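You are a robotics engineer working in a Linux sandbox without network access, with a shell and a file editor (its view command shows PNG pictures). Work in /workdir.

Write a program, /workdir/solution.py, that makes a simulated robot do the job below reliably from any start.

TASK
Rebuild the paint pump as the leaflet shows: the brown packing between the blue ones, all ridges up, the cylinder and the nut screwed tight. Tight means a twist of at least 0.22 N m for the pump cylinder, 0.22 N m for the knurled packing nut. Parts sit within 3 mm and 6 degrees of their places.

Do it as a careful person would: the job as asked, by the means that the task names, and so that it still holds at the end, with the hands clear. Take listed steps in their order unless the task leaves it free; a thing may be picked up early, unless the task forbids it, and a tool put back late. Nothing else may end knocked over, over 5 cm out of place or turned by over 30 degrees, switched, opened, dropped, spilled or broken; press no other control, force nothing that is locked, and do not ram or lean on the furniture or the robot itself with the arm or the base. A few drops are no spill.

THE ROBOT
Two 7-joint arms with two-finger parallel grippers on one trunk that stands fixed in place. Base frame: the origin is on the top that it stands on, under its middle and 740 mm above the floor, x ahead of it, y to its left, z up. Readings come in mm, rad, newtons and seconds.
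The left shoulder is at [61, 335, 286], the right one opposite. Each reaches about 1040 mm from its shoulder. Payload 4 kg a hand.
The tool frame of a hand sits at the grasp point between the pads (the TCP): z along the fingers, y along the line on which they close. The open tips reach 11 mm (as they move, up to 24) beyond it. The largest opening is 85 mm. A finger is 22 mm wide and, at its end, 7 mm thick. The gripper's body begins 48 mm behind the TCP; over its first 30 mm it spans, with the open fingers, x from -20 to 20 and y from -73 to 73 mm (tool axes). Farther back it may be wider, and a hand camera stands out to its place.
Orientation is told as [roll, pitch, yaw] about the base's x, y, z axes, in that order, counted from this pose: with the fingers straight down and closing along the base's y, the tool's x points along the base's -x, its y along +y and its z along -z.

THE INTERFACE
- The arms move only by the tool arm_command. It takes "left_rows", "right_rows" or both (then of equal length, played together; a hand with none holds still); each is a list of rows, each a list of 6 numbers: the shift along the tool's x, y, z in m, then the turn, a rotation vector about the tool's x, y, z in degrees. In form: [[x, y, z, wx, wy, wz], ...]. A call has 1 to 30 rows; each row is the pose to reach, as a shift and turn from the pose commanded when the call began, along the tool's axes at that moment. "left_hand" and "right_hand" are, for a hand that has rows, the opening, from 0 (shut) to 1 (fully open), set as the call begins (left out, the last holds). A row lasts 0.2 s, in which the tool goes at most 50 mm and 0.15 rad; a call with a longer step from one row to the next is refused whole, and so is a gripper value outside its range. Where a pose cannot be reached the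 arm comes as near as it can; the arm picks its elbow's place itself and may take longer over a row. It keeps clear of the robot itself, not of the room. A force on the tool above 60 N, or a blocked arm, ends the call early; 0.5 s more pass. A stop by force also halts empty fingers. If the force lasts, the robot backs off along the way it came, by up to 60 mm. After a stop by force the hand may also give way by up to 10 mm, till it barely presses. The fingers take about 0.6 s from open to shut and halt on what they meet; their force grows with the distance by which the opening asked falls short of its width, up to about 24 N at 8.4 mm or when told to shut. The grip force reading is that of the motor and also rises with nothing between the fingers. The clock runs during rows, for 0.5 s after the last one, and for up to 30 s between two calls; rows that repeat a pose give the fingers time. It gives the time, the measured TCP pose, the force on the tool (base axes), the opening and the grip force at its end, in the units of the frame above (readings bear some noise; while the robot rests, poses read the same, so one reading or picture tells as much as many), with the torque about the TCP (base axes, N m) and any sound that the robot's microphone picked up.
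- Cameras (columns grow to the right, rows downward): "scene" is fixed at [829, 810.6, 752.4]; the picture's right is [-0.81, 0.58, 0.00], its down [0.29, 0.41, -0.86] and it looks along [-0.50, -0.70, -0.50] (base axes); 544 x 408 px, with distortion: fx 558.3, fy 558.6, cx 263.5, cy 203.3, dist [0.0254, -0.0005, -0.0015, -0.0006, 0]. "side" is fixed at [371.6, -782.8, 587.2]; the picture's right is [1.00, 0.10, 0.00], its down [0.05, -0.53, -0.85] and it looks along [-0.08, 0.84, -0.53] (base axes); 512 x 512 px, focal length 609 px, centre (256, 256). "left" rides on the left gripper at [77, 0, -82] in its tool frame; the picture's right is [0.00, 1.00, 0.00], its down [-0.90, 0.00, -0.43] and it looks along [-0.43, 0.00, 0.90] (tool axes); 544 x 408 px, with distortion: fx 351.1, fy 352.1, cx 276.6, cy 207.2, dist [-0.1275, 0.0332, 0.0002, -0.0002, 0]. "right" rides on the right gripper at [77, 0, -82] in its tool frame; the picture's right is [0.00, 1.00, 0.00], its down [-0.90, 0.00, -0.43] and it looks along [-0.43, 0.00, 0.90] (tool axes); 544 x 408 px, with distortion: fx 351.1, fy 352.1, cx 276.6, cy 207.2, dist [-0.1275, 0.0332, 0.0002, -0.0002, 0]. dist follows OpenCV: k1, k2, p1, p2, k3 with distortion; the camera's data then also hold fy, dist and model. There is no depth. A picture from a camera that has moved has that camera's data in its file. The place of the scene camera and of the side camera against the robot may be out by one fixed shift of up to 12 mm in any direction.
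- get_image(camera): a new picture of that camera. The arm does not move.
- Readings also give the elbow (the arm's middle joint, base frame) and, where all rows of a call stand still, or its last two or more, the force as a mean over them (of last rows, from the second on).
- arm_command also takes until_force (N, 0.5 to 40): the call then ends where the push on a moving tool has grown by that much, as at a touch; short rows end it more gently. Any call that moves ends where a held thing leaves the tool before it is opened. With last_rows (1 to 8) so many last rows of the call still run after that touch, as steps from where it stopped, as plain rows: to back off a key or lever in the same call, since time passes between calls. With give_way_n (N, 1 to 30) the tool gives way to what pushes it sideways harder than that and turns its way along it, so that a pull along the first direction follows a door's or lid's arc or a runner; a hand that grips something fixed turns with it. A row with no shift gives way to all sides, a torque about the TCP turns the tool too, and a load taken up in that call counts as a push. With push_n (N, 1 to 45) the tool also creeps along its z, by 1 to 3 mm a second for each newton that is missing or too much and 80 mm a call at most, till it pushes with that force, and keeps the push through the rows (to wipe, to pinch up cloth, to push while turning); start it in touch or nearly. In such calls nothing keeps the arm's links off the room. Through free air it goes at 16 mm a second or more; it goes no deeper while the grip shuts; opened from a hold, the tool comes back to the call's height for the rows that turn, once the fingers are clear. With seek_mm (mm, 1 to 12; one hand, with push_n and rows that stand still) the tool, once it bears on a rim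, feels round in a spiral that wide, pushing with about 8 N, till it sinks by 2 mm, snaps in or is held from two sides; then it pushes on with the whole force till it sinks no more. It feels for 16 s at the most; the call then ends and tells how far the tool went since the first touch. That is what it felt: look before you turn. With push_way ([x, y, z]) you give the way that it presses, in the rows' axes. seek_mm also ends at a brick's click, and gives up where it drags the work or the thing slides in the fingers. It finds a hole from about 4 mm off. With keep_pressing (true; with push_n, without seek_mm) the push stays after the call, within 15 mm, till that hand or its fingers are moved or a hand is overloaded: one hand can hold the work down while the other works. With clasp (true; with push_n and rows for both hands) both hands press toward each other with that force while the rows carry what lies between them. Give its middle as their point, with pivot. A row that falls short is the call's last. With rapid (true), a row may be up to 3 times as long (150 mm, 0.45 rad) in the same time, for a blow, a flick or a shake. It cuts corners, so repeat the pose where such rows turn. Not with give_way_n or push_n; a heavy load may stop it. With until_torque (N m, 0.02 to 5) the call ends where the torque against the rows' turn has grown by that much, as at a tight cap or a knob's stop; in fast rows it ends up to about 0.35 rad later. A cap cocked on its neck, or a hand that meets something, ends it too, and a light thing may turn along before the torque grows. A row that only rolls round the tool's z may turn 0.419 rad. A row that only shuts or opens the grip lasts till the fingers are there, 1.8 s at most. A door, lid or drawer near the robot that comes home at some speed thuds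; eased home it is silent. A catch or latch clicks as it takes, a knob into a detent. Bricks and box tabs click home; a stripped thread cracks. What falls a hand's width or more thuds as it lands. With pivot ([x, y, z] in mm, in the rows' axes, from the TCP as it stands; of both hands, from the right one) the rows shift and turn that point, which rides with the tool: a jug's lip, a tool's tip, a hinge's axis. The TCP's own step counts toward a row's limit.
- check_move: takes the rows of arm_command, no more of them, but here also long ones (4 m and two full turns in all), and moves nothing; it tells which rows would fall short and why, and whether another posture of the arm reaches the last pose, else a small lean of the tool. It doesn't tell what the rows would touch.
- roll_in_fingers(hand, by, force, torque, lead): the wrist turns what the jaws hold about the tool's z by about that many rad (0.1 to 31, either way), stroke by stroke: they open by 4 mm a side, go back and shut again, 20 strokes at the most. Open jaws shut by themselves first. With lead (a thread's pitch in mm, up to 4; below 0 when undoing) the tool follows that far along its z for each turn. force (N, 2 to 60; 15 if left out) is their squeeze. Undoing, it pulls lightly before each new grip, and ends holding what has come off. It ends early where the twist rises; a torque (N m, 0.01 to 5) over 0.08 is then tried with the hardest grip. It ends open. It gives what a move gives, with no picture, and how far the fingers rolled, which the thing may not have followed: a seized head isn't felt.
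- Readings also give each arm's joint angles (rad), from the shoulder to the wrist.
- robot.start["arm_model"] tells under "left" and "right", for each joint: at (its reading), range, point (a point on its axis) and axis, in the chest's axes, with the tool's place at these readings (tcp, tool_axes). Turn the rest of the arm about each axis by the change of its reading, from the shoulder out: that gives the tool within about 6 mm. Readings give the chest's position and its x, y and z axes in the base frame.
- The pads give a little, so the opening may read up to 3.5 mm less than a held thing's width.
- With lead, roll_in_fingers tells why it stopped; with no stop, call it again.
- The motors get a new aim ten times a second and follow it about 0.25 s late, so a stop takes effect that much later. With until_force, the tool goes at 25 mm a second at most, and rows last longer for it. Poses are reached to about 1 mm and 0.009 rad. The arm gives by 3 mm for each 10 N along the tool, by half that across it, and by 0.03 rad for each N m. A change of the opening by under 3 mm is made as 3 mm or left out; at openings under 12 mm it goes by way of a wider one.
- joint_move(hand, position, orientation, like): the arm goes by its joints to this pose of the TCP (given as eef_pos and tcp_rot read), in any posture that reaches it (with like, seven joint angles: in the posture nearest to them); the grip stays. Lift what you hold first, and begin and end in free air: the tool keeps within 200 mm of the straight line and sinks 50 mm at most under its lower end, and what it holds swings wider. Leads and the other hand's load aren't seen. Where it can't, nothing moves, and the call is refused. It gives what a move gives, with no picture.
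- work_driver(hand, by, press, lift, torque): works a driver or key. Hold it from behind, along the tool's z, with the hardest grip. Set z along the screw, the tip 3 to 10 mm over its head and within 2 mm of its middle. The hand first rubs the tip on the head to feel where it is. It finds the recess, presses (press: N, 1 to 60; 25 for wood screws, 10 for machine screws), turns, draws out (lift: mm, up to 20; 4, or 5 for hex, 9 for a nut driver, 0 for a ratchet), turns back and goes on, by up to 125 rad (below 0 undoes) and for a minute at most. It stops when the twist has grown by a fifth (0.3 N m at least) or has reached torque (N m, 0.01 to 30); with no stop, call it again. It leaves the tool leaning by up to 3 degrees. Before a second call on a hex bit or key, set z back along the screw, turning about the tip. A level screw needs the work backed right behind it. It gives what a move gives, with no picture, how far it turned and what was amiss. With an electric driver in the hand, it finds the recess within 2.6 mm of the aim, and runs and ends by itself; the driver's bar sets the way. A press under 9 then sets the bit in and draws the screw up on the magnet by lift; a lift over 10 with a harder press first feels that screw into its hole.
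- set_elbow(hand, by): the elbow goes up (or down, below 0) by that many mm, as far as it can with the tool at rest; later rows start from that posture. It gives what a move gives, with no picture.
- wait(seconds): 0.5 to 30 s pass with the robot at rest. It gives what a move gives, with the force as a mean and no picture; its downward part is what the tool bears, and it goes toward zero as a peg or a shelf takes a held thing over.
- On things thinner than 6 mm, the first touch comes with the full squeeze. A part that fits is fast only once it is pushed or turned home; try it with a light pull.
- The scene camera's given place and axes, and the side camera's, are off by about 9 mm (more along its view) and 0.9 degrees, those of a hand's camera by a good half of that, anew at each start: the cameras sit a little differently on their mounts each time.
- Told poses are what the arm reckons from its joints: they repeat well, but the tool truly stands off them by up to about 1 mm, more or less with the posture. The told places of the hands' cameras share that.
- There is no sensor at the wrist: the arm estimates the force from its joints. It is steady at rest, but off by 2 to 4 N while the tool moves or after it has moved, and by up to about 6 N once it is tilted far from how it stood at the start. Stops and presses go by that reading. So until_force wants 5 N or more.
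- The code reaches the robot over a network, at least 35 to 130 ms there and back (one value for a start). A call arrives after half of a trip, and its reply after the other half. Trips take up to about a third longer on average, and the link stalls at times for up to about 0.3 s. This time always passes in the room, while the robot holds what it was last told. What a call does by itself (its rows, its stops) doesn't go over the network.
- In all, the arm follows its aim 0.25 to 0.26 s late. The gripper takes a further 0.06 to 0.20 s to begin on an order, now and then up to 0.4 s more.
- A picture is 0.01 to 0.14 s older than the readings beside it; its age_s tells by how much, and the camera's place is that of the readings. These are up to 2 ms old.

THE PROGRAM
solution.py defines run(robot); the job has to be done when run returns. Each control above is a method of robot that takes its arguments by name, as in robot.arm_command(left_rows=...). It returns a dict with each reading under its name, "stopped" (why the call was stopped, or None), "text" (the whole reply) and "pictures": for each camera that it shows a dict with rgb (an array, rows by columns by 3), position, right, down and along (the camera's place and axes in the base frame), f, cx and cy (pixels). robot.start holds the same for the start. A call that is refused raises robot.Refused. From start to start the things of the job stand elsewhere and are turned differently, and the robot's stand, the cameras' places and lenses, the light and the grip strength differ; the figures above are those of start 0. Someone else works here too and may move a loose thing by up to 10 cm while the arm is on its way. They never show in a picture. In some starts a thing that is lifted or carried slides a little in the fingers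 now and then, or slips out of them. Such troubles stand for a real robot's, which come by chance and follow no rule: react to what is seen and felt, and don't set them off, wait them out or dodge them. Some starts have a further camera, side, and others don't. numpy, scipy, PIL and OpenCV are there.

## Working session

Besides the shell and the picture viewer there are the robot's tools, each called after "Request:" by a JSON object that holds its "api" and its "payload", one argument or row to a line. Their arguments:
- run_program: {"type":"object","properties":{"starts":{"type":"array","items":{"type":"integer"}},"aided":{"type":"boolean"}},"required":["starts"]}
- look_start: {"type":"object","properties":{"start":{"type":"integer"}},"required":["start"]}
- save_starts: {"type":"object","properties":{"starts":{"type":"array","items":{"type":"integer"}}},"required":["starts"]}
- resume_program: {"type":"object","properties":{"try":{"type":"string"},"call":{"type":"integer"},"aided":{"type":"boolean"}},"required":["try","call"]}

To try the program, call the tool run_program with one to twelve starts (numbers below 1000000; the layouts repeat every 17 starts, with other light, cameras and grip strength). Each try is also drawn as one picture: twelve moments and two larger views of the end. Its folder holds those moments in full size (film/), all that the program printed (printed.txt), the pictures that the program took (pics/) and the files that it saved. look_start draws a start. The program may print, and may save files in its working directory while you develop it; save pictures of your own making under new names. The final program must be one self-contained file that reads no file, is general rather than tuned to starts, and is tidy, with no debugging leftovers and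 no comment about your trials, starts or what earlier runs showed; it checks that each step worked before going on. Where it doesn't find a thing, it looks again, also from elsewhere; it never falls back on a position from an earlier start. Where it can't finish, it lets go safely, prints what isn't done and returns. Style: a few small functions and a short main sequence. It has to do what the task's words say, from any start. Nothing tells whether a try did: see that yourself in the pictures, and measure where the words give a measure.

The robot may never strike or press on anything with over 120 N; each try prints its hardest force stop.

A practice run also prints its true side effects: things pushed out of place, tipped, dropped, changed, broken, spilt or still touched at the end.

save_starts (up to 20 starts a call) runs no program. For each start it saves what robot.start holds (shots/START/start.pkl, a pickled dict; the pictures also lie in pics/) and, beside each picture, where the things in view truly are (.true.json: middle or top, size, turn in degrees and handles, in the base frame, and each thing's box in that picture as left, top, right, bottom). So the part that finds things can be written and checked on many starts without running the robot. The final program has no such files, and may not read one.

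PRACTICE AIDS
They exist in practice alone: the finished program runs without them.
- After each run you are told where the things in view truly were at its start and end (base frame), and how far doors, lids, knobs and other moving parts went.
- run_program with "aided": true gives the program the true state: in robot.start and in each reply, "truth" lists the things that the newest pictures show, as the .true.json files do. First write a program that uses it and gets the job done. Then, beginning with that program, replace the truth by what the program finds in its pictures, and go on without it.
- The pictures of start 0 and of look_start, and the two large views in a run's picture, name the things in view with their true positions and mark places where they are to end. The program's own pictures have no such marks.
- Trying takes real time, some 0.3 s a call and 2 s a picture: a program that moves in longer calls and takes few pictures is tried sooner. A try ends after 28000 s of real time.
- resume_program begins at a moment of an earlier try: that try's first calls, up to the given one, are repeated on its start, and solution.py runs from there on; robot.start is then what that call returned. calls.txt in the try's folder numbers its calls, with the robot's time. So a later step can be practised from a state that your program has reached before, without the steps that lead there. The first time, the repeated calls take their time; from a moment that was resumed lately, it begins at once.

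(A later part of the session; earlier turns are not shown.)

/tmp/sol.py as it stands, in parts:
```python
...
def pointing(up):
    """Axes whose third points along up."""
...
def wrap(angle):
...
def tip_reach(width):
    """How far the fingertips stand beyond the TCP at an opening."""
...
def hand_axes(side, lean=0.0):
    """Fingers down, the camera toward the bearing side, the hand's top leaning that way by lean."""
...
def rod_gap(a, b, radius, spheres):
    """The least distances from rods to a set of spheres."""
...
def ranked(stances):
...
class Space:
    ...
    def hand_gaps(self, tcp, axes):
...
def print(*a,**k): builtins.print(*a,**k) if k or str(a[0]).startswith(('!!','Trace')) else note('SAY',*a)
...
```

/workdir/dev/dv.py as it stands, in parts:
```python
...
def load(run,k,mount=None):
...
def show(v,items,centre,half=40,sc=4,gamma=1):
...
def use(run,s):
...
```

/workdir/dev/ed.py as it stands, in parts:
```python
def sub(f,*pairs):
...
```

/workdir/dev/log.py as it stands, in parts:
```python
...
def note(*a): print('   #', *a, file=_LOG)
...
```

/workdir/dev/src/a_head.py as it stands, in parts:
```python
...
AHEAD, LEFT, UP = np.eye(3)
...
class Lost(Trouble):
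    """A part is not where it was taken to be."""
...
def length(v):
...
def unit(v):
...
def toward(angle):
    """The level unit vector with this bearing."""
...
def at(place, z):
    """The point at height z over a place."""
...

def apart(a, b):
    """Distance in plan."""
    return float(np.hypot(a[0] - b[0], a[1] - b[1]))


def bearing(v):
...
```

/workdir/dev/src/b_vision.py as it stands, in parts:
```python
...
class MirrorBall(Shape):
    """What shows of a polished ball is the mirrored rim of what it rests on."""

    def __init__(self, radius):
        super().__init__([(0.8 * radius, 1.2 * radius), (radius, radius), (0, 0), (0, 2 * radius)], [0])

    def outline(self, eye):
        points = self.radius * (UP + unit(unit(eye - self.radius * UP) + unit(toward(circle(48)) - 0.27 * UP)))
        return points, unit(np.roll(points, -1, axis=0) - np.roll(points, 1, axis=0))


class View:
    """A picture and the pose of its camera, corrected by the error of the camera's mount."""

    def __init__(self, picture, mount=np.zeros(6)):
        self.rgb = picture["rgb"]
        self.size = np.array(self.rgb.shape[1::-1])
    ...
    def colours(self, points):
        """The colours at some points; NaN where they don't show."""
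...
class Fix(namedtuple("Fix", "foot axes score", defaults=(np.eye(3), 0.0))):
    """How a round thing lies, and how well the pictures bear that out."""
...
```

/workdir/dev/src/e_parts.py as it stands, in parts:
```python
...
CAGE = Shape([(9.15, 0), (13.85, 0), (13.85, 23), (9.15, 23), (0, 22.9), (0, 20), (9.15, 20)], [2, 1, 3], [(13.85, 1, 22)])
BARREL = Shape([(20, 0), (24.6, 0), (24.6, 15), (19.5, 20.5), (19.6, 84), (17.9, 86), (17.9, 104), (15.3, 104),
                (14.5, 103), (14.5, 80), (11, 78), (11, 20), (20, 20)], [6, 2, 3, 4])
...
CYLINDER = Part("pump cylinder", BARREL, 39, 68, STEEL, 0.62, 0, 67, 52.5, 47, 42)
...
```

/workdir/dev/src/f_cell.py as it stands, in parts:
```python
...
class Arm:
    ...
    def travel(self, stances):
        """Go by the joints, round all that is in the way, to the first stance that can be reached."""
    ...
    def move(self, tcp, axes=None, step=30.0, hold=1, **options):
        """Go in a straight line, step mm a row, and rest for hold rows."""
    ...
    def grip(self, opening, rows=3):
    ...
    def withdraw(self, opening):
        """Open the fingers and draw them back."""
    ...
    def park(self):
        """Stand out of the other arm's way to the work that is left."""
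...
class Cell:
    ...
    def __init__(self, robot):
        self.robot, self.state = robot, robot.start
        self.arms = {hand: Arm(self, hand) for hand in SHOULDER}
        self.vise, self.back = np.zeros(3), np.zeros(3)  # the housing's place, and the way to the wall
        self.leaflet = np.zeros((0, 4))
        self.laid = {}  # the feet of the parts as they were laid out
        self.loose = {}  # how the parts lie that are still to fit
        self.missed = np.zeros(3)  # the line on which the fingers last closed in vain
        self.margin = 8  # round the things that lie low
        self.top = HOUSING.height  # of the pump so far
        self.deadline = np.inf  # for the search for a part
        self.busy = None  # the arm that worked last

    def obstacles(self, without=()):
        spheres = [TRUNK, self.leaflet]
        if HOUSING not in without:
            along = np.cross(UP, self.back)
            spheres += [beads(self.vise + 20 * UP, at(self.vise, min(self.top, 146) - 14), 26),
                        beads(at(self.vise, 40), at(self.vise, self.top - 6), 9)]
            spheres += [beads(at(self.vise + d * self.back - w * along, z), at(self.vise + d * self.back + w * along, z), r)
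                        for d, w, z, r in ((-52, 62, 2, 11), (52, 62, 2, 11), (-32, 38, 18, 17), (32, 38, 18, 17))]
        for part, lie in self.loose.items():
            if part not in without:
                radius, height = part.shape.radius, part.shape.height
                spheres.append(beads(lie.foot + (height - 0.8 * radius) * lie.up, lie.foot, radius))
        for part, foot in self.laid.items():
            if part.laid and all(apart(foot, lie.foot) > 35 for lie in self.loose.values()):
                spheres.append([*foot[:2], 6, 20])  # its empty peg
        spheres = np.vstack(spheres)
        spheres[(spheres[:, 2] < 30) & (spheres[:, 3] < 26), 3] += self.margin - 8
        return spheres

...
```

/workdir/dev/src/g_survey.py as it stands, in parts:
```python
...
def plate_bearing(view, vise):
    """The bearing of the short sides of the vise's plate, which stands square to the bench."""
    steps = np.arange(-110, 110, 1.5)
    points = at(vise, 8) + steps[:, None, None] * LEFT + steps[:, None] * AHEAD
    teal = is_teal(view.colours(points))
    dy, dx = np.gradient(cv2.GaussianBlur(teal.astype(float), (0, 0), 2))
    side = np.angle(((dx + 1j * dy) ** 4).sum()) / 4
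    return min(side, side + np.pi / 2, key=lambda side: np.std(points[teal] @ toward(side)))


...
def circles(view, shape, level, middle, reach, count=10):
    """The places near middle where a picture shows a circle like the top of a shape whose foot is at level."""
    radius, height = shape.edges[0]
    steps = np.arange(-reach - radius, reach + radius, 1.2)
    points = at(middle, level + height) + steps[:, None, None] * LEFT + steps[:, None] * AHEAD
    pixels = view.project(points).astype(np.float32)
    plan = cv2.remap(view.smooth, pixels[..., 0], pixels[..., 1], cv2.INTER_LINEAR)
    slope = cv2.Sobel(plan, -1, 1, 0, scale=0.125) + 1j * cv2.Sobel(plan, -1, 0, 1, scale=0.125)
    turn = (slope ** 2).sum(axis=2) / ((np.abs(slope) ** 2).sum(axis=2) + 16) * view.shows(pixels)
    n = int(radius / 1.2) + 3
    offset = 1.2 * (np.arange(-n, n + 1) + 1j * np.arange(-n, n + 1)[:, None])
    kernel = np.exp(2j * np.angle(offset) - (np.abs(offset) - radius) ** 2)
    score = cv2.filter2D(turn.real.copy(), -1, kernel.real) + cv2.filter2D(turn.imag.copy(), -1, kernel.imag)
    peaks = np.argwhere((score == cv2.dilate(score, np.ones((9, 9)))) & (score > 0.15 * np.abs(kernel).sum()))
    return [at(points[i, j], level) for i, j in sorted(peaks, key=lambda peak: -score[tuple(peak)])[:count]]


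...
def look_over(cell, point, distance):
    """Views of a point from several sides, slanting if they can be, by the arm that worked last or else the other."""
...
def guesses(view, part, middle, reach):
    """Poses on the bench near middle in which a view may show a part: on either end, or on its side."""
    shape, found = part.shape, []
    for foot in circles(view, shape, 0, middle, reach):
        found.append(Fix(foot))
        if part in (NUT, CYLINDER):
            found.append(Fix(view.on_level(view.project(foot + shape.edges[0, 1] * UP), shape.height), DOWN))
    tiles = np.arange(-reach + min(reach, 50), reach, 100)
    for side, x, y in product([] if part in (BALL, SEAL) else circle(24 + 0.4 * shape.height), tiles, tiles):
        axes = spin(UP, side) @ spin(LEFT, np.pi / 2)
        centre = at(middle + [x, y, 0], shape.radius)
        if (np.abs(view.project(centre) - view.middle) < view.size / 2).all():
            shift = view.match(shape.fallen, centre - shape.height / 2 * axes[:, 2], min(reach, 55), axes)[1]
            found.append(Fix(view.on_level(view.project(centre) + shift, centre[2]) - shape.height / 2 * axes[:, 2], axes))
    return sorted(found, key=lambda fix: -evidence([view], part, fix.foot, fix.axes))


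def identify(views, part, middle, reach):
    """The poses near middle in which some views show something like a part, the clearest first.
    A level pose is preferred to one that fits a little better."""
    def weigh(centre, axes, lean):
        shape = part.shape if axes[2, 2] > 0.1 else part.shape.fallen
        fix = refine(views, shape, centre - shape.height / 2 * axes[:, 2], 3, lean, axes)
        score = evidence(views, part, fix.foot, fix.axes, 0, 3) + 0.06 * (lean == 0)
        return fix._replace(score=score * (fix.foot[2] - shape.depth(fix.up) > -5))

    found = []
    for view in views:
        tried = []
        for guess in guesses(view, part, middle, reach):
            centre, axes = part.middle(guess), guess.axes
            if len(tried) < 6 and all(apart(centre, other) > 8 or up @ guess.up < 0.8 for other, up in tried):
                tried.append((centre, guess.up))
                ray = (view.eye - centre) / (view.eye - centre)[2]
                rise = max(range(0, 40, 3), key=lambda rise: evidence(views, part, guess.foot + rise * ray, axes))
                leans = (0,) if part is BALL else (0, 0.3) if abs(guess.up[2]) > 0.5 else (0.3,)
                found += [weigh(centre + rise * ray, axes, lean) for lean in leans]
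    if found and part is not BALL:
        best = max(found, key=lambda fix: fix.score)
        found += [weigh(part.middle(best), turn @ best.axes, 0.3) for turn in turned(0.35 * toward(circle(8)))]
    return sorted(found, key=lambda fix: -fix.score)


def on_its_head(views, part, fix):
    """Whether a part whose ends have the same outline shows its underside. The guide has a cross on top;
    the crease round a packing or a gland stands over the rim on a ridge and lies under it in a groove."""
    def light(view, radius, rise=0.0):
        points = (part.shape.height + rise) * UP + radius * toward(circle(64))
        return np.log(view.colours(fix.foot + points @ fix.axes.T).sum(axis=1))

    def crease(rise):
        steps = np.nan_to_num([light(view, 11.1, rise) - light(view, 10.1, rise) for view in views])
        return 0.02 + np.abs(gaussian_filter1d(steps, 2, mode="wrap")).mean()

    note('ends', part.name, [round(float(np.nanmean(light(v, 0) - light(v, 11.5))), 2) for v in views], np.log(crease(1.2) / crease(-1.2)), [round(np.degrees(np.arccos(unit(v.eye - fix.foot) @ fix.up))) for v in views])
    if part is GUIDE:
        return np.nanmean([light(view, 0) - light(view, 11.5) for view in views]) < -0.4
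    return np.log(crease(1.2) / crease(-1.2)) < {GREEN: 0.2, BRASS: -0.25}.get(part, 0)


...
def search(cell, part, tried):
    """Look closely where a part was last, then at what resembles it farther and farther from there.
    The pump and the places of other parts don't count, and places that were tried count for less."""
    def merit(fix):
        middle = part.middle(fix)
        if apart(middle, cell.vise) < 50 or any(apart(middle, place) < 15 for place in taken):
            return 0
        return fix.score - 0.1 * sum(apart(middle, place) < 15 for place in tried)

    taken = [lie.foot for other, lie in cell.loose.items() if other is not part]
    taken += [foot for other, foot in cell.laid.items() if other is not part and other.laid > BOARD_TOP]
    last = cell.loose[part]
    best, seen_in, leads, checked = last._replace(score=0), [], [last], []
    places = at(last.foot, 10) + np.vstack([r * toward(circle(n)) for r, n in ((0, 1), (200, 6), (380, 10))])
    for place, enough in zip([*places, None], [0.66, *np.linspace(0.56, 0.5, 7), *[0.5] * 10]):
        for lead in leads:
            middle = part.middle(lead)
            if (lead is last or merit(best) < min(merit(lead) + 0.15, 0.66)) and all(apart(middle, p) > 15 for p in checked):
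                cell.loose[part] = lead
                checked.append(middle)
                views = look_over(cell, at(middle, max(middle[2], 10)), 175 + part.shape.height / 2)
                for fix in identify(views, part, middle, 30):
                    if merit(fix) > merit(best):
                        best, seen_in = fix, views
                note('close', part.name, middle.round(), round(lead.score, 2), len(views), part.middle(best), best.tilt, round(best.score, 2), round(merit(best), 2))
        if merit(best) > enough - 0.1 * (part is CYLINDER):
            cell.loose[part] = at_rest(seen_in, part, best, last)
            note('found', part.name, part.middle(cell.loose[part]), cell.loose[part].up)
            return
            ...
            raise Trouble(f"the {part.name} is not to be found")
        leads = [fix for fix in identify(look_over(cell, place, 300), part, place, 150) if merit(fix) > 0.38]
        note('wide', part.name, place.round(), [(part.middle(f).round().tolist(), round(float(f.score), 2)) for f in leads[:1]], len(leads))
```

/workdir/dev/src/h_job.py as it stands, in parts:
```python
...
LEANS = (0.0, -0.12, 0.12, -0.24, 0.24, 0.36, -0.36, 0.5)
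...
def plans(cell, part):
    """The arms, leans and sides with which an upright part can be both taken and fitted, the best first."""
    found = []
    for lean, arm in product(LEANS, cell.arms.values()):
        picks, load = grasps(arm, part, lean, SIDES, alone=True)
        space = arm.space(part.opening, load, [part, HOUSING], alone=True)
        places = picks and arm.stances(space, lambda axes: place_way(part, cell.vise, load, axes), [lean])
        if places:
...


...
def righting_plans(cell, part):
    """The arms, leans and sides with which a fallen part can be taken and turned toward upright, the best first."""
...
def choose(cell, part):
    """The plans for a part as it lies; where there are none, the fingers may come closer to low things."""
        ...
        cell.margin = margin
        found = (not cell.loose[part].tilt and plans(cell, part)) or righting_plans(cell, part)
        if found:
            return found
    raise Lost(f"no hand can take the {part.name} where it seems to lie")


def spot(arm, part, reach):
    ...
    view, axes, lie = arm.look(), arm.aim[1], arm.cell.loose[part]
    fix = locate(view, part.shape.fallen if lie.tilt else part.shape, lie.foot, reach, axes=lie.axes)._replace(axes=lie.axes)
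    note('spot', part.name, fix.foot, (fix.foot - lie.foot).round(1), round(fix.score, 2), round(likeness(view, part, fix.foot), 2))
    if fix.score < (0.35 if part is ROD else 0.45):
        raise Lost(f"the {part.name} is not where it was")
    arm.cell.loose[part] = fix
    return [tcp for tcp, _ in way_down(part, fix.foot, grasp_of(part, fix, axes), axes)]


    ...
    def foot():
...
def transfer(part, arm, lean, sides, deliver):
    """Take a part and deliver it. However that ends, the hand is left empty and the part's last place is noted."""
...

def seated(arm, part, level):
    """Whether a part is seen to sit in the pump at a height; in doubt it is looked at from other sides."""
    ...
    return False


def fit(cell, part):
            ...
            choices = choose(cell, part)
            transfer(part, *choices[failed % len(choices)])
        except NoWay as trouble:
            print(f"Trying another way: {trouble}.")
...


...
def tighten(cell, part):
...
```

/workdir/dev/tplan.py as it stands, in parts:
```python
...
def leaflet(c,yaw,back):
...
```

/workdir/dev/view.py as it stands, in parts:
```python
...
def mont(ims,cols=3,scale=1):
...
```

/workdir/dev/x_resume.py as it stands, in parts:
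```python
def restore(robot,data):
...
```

```bash
cd /workdir; cat dev/ed.py | head -30; python3 - <<'E'
import sys; sys.path.insert(0,'dev')
from ed import *
sub('a_head.py','''def apart(a, b):''','''def grid(middle, reach, step):
    """A level square of points round middle."""
    steps = np.arange(-reach, reach, step)
    return middle + steps[:, None, None] * LEFT + steps[:, None] * AHEAD


def peaks(score, least):
    """Where a map has its local maxima, the highest first."""
    found = np.argwhere((score == cv2.dilate(score, np.ones((9, 9)))) & (score > least))
    return sorted(map(tuple, found), key=lambda peak: -score[peak])


def apart(a, b):''')
sub('b_vision.py','''    """What shows of a polished ball is the mirrored rim of what it rests on."""
''','''    """What shows of a polished ball is the mirrored rim of what it rests on, and within that the ceiling."""
''','''(0, 2 * radius)], [0])
''','''(0, 2 * radius)], [0])
        rise = np.linspace(1, 0, 120)[:, None]
        self.sky = rise * UP + np.sqrt(1 - rise ** 2) * toward(2.4 * np.arange(120))  # directions, evenly spread
        near = np.exp(-2 * length(self.sky[:, None] - self.sky) ** 2)
        self.sharpen = np.eye(120) - near / near.sum(axis=1, keepdims=True) + 0.5 / 120
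''','''np.roll(points, 1, axis=0))
''','''np.roll(points, 1, axis=0))

    def mirrors(self, view, feet):
        """The pattern of the ceiling in a ball at each of some places, without its broad shading; NaN where hidden."""
        centres = feet[..., None, :] + self.radius * UP
        light = np.sqrt(view.colours(centres + self.radius * unit(unit(view.eye - centres) + self.sky)))
        return self.sharpen @ (light / light.mean(axis=(-1, -2), keepdims=True) - 1)
''')
sub('f_cell.py','''        self.missed = np.zeros(3)  #''','''        self.ceiling = []  # as the ball mirrored it in its socket
        self.missed = np.zeros(3)  #''')
sub('g_survey.py','''    steps = np.arange(-110, 110, 1.5)
    points = at(vise, 8) + steps[:, None, None] * LEFT + steps[:, None] * AHEAD
''','''    points = grid(at(vise, 8), 110, 1.5)
''','''    steps = np.arange(-reach - radius, reach + radius, 1.2)
    points = at(middle, level + height) + steps[:, None, None] * LEFT + steps[:, None] * AHEAD
''','''    points = grid(at(middle, level + height), reach + radius, 1.2)
''','''    peaks = np.argwhere((score == cv2.dilate(score, np.ones((9, 9)))) & (score > 0.15 * np.abs(kernel).sum()))
    return [at(points[i, j], level) for i, j in sorted(peaks, key=lambda peak: -score[tuple(peak)])[:count]]
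''','''    return [at(points[peak], level) for peak in peaks(score, 0.15 * np.abs(kernel).sum())[:count]]
''','''[] if part in (BALL, SEAL) else''','''[] if part is SEAL else''',
'''def identify(views, part, middle, reach):
    """The poses near middle in which some views show something like a part, the clearest first.
    A level pose is preferred to one that fits a little better."""''','''def identify(views, part, middle, reach, likely):
    """The poses near middle in which some views show something like a part, the clearest first; some likely ones
    are tried too. A level pose is preferred to one that fits a little better."""''',
'''    found = []
    for view in views:
        tried = []
''','''    found = [weigh(part.middle(fix), fix.axes, 0.3 * (fix.tilt > 0)) for fix in likely if views]
    for view in views:
        tried = []
''','''                leans = (0,) if part is BALL else (0, 0.3) if abs(guess.up[2]) > 0.5 else (0.3,)
''','''                leans = (0, 0.3) if abs(guess.up[2]) > 0.5 else (0.3,)
''','''    if found and part is not BALL:
''','''    if found:
''','''def on_its_head(''','''def find_ball(views, ceiling, middle, reach, levels=(0, BOARD_TOP, BALL.laid)):
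    """The places near middle where some views show a ball that mirrors the ceiling, the clearest first."""
    def agreement(view, feet):
        seen = BALL.shape.mirrors(view, feet)
        return np.nan_to_num(2 * (seen * pattern).sum(axis=(1, 2)) / (seen ** 2 + pattern ** 2).sum(axis=(1, 2)), nan=0.35)

    pattern, found = np.nan_to_num(ceiling).sum(axis=0) / max(len(ceiling), 1), []
    for level in levels if views else ():
        feet = grid(at(middle, level), reach, 0.6 + reach / 180)
        score = np.mean([[agreement(view, row) for row in feet] for view in views], axis=0) - 0.1
        found += [Fix(feet[peak], score=score[peak]) for peak in peaks(score, -1)[:5]]
    return sorted(found, key=lambda fix: -fix.score)


def on_its_head(''',
'''    taken = [lie.foot for other, lie in cell.loose.items() if other is not part]
''','''    def poses(views, middle, reach, *likely):
        if part is BALL:
            return find_ball(views, cell.ceiling, middle, reach)
        return identify(views, part, middle, reach, [fix for fix in likely if apart(part.middle(fix), middle) < reach])

    taken = [lie.foot for other, lie in cell.loose.items() if other is not part]
''','''identify(views, part, middle, 30):''','''poses(views, middle, 30, lead, Fix(cell.laid[part])):''',
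'''identify(look_over(cell, place, 300), part, place, 150)''','''poses(look_over(cell, place, 300), place, 150)''')
sub('h_job.py','''axes=lie.axes)._replace(axes=lie.axes)
''','''axes=lie.axes)._replace(axes=lie.axes)
    if part is BALL and len(arm.cell.ceiling) < 2:
        arm.cell.ceiling.append(part.shape.mirrors(view, fix.foot))
    elif part is BALL:
        fix = find_ball([view], arm.cell.ceiling, lie.foot, reach, [lie.foot[2]])[0]
''','''        found = (not cell.loose[part].tilt and plans(cell, part)) or righting_plans(cell, part)
        if found:
            return found
    raise Lost(f"no hand can take the {part.name} where it seems to lie")
''','''        found = (not cell.loose[part].tilt and plans(cell, part)) or righting_plans(cell, part)
        if found:
            break
    return found
''','''def seated(''','''def roll_clear(cell, part):
    """Roll a part that lies on its side against something toward the open bench, under the ends of the shut fingers."""
    def room(way):
        return rod_gap(middle[None] + 20 * way, middle[None] + 20 * way + 30 * UP, 0, cell.obstacles([part]))[0]

    def way(axes):
        touch = middle + (part.width / 2 + tip_reach(0)) * -axes[:, 2] - 8 * away
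        return [(touch - 60 * axes[:, 2], axes), (touch, axes), (touch + 36 * away, axes)]

    lie = cell.loose[part]
    middle, away = part.middle(lie), max(toward(bearing(lie.up) + np.pi * np.array([-0.5, 0.5])), key=room)
    for arm in (cell.busy, cell.busy.other) if abs(lie.up[2]) < 0.3 else ():
        with suppress(NoWay):
            arm.other.park()
            arm.grip(0)
            space, sides = arm.space(without=[part]), bearing(away) + np.add.outer([0, np.pi], [0, -0.4, 0.4]).ravel()
            stances = [s._replace(cost=s.cost + 30 * lean ** 2) for lean in LEANS for s in arm.stances(space, way, [lean], sides)]
            touch, axes = way(arm.travel(ranked(stances)).axes)[1]
            if not arm.move(touch + 6 * axes[:, 2], step=5, until_force=6):
                arm.move(arm.tcp + 36 * away, step=3, push_n=8)
                cell.loose[part] = lie._replace(foot=lie.foot + 18 * away)
            note('rolled', part.name, away, arm.tcp - touch)
            arm.aim = arm.tcp, arm.axes
            arm.withdraw(0)
            break
    if cell.loose[part] is lie:
        raise Lost(f"no hand can take the {part.name} where it seems to lie")


def seated(''','''            transfer(part, *choices[failed % len(choices)])
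''','''            if choices:
                transfer(part, *choices[failed % len(choices)])
            else:
                roll_clear(cell, part)
''')
E
cat dev/mkres.sh; cat dev/x_resume.py; grep -n -E 'found pump|fit pump' runs/037_start42/log.txt runs/042_start11/log.txt; grep -n -B3 'found pump cylinder \[-29' runs/037_start42/log.txt | cut -c1-100; grep -n -B4 'close pump cylinder \[ 459' runs/042_start11/log.txt | cut -c1-100;  ls runs/037_start42/cell* runs/042_start11/cell*
```

```text
def sub(f,*pairs):
    p='/workdir/dev/src/'+f; s=open(p).read()
    for a,b in zip(pairs[::2],pairs[1::2]):
        assert s.count(a)==1,(f,a,s.count(a)); s=s.replace(a,b)
    open(p,'w').write(s)
def cut(f,a,b,new):
    p='/workdir/dev/src/'+f; s=open(p).read(); i=s.index(a); j=s.index(b,i+1) if b else len(s)
    open(p,'w').write(s[:i]+new+s[j:])
#!/bin/bash
# mkres.sh CELLPKL < code : dev build that can restore a cell
cd /workdir; (cat dev/x_resume.py; python3 -c "print('_DATA='+repr(open('$1','rb').read()))"; cat -) | ./mk.sh dev

def restore(robot,data):
    import pickle
    d=pickle.loads(data); cell=Cell(robot); N={p.name:p for p in PARTS}
    cell.vise,cell.back,cell.leaflet,cell.top=d['vise'],d['back'],d['leaflet'],d['top']
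    cell.laid={N[k]:v for k,v in d['laid'].items()}; cell.loose={N[k]:Fix(*v) for k,v in d['loose'].items()}
    cell.busy=cell.arms[d['busy']]
    for h,(m,p) in d['arms'].items(): cell.arms[h].mount,cell.arms[h].pump=m,p
    return cell
runs/037_start42/log.txt:176:   # fit pump cylinder after call 127
runs/037_start42/log.txt:216:   # found pump cylinder [-29.5  -67.2   22.66] [-0.67  0.74 -0.05]
runs/042_start11/log.txt:459:   # fit pump cylinder after call 350
runs/042_start11/log.txt:487:   # found pump cylinder [ 292.38 -122.1    52.  ] [-0. -0.  1.]
runs/042_start11/log.txt:575:   # found pump cylinder [ 459.63 -180.33   22.43] [ 0.95 -0.3  -0.06]
213- 160   746  374.2 joint l [5.4, -86.6, 139.6] [-0.0, -0.15, 2.62] w 85.3 0.1 F [1.3, 0.1, 3.6] q
214- 161 picture 48 left
215-   # close pump cylinder [-29. -67.  21.] 0.54 2 [-29.5  -67.2   20.86] 1.62 0.47 0.47
216:   # found pump cylinder [-29.5  -67.2   22.66] [-0.67  0.74 -0.05]
531- 409 picture 108 right
532- 410  1711 1000.3 joint r [420.7, -185.6, 128.6] [-0.02, -0.07, 0.64] w 85.2 0.0 F [-0.2, -0.8, 
533- 411  1712 1001.2 joint r [425.2, -199.2, 139.0] [-0.0, -0.15, 0.52] w 85.2 0.0 F [0.1, 1.9, -1.
534- 412 picture 109 right
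535:   # close pump cylinder [ 459. -180.   21.] 0.47 2 [ 459.63 -180.33   20.98] 1.63 0.4 0.4
runs/037_start42/cell_00_35.pkl
runs/037_start42/cell_01_71.pkl
runs/037_start42/cell_02_88.pkl
runs/037_start42/cell_03_108.pkl
runs/037_start42/cell_04_127.pkl
runs/042_start11/cell_00_33.pkl
runs/042_start11/cell_01_73.pkl
runs/042_start11/cell_02_273.pkl
runs/042_start11/cell_03_325.pkl
runs/042_start11/cell_04_350.pkl
```

```bash
cd /workdir; cat > /tmp/rc.py <<'E'
import sys; sys.path.insert(0,'/workdir/dev')
from dv import *
exec(open('dev/x_resume.py').read())
ims=[]
for r,s,ks,c,mid,up in ((37,42,(47,48),'cell_04_127',(-29.5,-67.2,22.66),(-0.67,0.74,-0.05)),(42,11,(108,109),'cell_04_350',(459.63,-180.33,22.43),(0.95,-0.3,-0.06))):
    use(r,s); vs=[load(r,k) for k in ks]
    class R: start=vs[-1].state
    cell=restore(R,open(f'runs/{r:03d}_start{s}/{c}.pkl','rb').read()); up=unit(np.array(up)); part=CYLINDER
    lie=cell.loose[part]=Fix(np.array(mid)-52*up,pointing(up))
    print(choose(cell,part))
    middle=part.middle(lie)
    def room(way): return rod_gap(middle[None] + 20 * way, middle[None] + 20 * way + 30 * UP, 0, cell.obstacles([part]))[0]
    away=max(toward(bearing(lie.up) + np.pi * np.array([-0.5, 0.5])), key=room); print(away,room(away),room(-away),room(0*away))
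    def way(axes):
        touch = middle + (part.width / 2 + tip_reach(0)) * -axes[:, 2] - 8 * away
        return [(touch - 60 * axes[:, 2], axes), (touch, axes), (touch + 36 * away, axes)]
    for arm in cell.arms.values():
        space=arm.space(0.1,without=[part],alone=True)
        for lean in LEANS:
            print(arm.hand,lean,[(round(np.degrees(wrap(bearing(-st.axes[:,0])-bearing(-away)))),round(float(st.cost),1)) for st in arm.stances(space,way,[lean],bearing(away) + np.add.outer([0, np.pi], [0, -0.4, 0.4]).ravel())], space.hand_gaps(*(np.array(c) for c in zip(*way(hand_axes(bearing(away),lean))))).min(0).round())
    for v in vs: ims.append(show(v,[(BARREL.fallen,lie)],middle,half=120,sc=3))
cv2.imwrite('/tmp/m.png',mont(ims,2))
E
python3 /tmp/rc.py
```

```text
[]
[-0.74 -0.67  0.  ] 42.14675407230162 7.534489287213759 23.778491864252736
left 0.0 [] [-11. -15.  24. 238. 195.]
left -0.12 [] [-25. -23.  20. 249. 195.]
left 0.12 [] [  9.  -4.  28. 227. 195.]
left -0.24 [] [-28. -23.  16. 261. 195.]
left 0.24 [(23, 4.8)] [ 27.  -2.  32. 208. 195.]
left 0.36 [(23, 3.7)] [ 40. -13.  36. 178. 195.]
left -0.36 [] [-29. -23.  12. 274. 195.]
left 0.5 [(23, 5.8)] [ 19. -16.  41. 144. 195.]
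right 0.0 [] [-11. -15.  24. 238. 195.]
right -0.12 [] [-25. -23.  20. 249. 195.]
right 0.12 [] [  9.  -4.  28. 227. 195.]
right -0.24 [] [-28. -23.  16. 261. 195.]
right 0.24 [] [ 27.  -2.  32. 208. 195.]
right 0.36 [] [ 40. -13.  36. 178. 195.]
right -0.36 [] [-29. -23.  12. 274. 195.]
right 0.5 [] [ 19. -16.  41. 144. 195.]
[]
[-0.3  -0.95 -0.  ] 18.321571371075176 -9.025479198514676 3.0138103188638308
left 0.0 [] [ 42. -13.   7. 196. 195.]
left -0.12 [] [ 22. -16.   3. 172. 195.]
left 0.12 [] [ 62.  -8.  11. 206. 195.]
left -0.24 [] [ -0. -16.  -1. 128. 195.]
left 0.24 [] [ 79.  -6.  14. 216. 195.]
left 0.36 [] [ 95.  -3.  18. 225. 195.]
left -0.36 [] [-24. -16.  -4.  86. 195.]
left 0.5 [] [109.  -0.  22. 236. 195.]
right 0.0 [] [ 42. -13.   7. 196. 195.]
right -0.12 [] [ 22. -16.   3. 172. 195.]
right 0.12 [] [ 62.  -8.  11. 206. 195.]
right -0.24 [] [ -0. -16.  -1. 128. 195.]
right 0.24 [] [ 79.  -6.  14. 216. 195.]
right 0.36 [] [ 95.  -3.  18. 225. 195.]
right -0.36 [] [-24. -16.  -4.  86. 195.]
right 0.5 [] [109.  -0.  22. 236. 195.]
```

View /tmp/m.png

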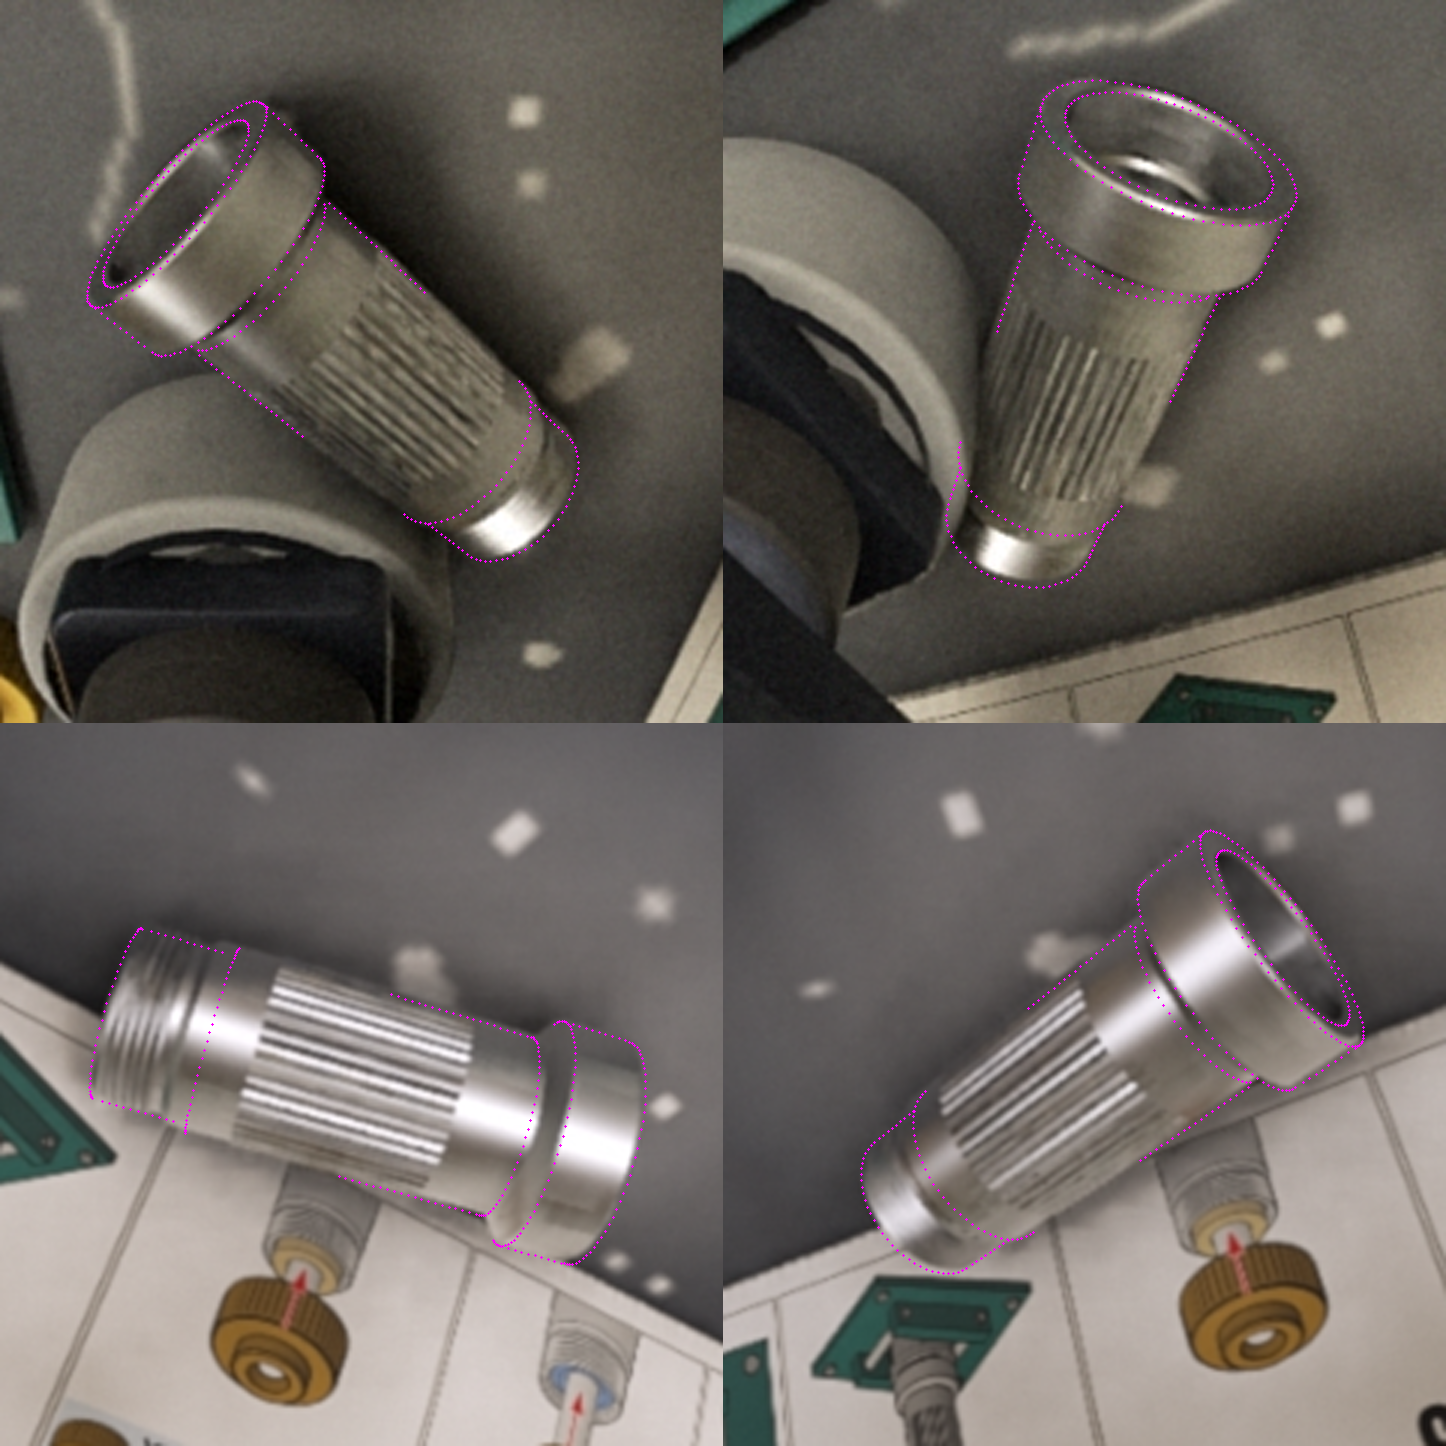

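```bash
cd /workdir; python3 - <<'E'
import sys; sys.path.insert(0,'dev')
from ed import *
sub('e_parts.py','(19.6, 84)','(19.5, 84)')
sub('f_cell.py','''        spheres = [TRUNK, self.leaflet]
''','''        spheres = [TRUNK, self.leaflet + np.outer(self.leaflet[:, 2] < 100, [*self.back, 0]) * 2 * (8 - self.margin)]
''')
E
python3 /tmp/rc.py | grep -v '\[\] \[' | cut -c1-200; dev/mkres.sh runs/037_start42/cell_04_127.pkl <<'E'
def run(robot):
    cell=restore(robot,_DATA); up=unit(np.array([-0.67,0.74,-0.05]))
    cell.loose[CYLINDER]=Fix(np.array([-29.5,-67.2,22.66])-52*up,pointing(up))
    fit(cell,CYLINDER); tighten(cell,CYLINDER); print('done')
E
```

```text
[]
[-0.74 -0.67  0.  ] 42.14675407230162 7.534489287213759 23.778491864252736
left 0.24 [(23, 4.8)] [ 27.  -2.  32. 208. 195.]
left 0.36 [(23, 3.7)] [ 40. -13.  36. 178. 195.]
left 0.5 [(23, 4.4)] [ 19. -16.  41. 144. 195.]
[]
[-0.3  -0.95 -0.  ] 28.964395333836748 -0.08824658548382125 17.48713677441838
left 0.12 [(-23, 5.7), (0, 6.8)] [ 62.   7.  25. 206. 195.]
left 0.24 [(-23, 4.6), (0, 8.3)] [ 79.  10.  29. 216. 195.]
left 0.36 [(-23, 4.6)] [ 95.  12.  33. 225. 195.]
left -0.36 [(157, 5.4)] [-24. -16.   5.  86. 195.]
right 0.12 [(-23, 4.9), (0, 5.8)] [ 62.   7.  25. 206. 195.]
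right -0.24 [(-157, 8.3)] [ -0. -16.  12. 128. 195.]
right 0.24 [(-23, 3.6), (0, 4.7), (23, 7.1)] [ 79.  10.  29. 216. 195.]
right 0.36 [(-23, 3.0), (0, 4.0), (23, 4.9)] [ 95.  12.  33. 225. 195.]
right -0.36 [(157, 4.3), (-180, 5.4), (-157, 6.3)] [-24. -16.   5.  86. 195.]
right 0.5 [(-23, 2.4), (0, 3.3), (23, 4.2)] [109.  15.  37. 236. 195.]
```

Request:
{"api": "resume_program", "payload": {
  "try": "037_start42",
  "call": 161
}}

```text
start 42: the program ran to its end; ended at 374 s after 0 calls; force stops 0; side effects: none; picture: runs/045_start42/film.png
truly, at the start (base frame, mm): valve seat middle [244.0, -208.0, 22.0], turned 93.0 degrees; valve ball middle [248.0, -278.0, 26.0], turned 93.0 degrees; ball guide middle [252.0, -348.0, 21.0], turned 93.0 degrees; black seal middle [178.0, -237.0, 21.0], turned 93.0 degrees; piston rod middle [181.0, -327.0, 70.0], turned 93.0 degrees; green gland middle [254.0, 257.0, 22.0], turned 93.0 degrees; blue packing middle [192.0, 124.0, 21.0], turned 93.0 degrees; brown packing middle [258.0, 193.0, 21.0], turned 93.0 degrees; blue packing middle [188.0, 189.0, 21.0], turned 93.0 degrees; brass gland middle [184.0, 254.0, 23.0], turned 93.0 degrees; pump cylinder middle [-8.0, -189.0, 52.0], turned 100.0 degrees; knurled packing nut middle [89.0, 56.0, 13.0], turned 72.0 degrees; packing board middle [223.0, 191.0, 11.0], turned 93.0 degrees; valve parts board middle [213.0, -280.0, 15.0], turned 93.0 degrees
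truly, at the end (base frame, mm): valve seat middle [115.0, -71.0, 41.0], turned 74.0 degrees; valve ball middle [115.0, -71.0, 49.0], turned 79.0 degrees; ball guide middle [115.0, -70.0, 56.0], turned 49.0 degrees; black seal middle [115.0, -70.0, 40.0], turned 79.0 degrees; piston rod middle [181.0, -327.0, 70.0], turned 93.0 degrees; green gland middle [254.0, 257.0, 22.0], turned 93.0 degrees; blue packing middle [192.0, 124.0, 21.0], turned 93.0 degrees; brown packing middle [258.0, 193.0, 21.0], turned 93.0 degrees; blue packing middle [188.0, 189.0, 21.0], turned 93.0 degrees; brass gland middle [184.0, 254.0, 23.0], turned 93.0 degrees; pump cylinder middle [-29.0, -67.0, 21.0], turned -151.0 degrees; knurled packing nut middle [89.0, 56.0, 13.0], turned 72.0 degrees; leaflet middle [-240.0, -108.0, 133.0], turned 82.0 degrees; valve parts board middle [214.0, -280.0, 15.0], turned 93.0 degrees; packing board middle [223.0, 191.0, 11.0], turned 93.0 degrees
: _run(_Logged(robot))
         ~~~~^^^^^^^^^^^^^^^^
  File "solution.py", line 1554, in run
    fit(cell,CYLINDER); tighten(cell,CYLINDER); print('done')
    ~~~^^^^^^^^^^^^^^^
  File "solution.py", line 1592, in fit
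    _fit(cell, part)
    ~~~~^^^^^^^^^^^^
  File "solution.py", line 1454, in fit
    roll_clear(cell, part)
    ~~~~~~~~~~^^^^^^^^^^^^
  File "solution.py", line 1412, in roll_clear
    middle, away = part.middle(lie), max(toward(bearing(lie.up) + np.pi * np.array([-0.5, 0.5])), key=room)
                                     ~~~^^^^^^^^^^^^^^^^^^^^^^^^^^^^^^^^^^^^^^^^^^^^^^^^^^^^^^^^^^^^^^^^^^^
  File "solution.py", line 1405, in room
    return rod_gap(middle[None] + 20 * way, middle[None] + 20 * way + 30 * UP, 0, cell.obstacles([part]))[0]
                   ^^^^^^
NameError: cannot access free variable 'middle' where it is not associated with a value in enclosing scope
```

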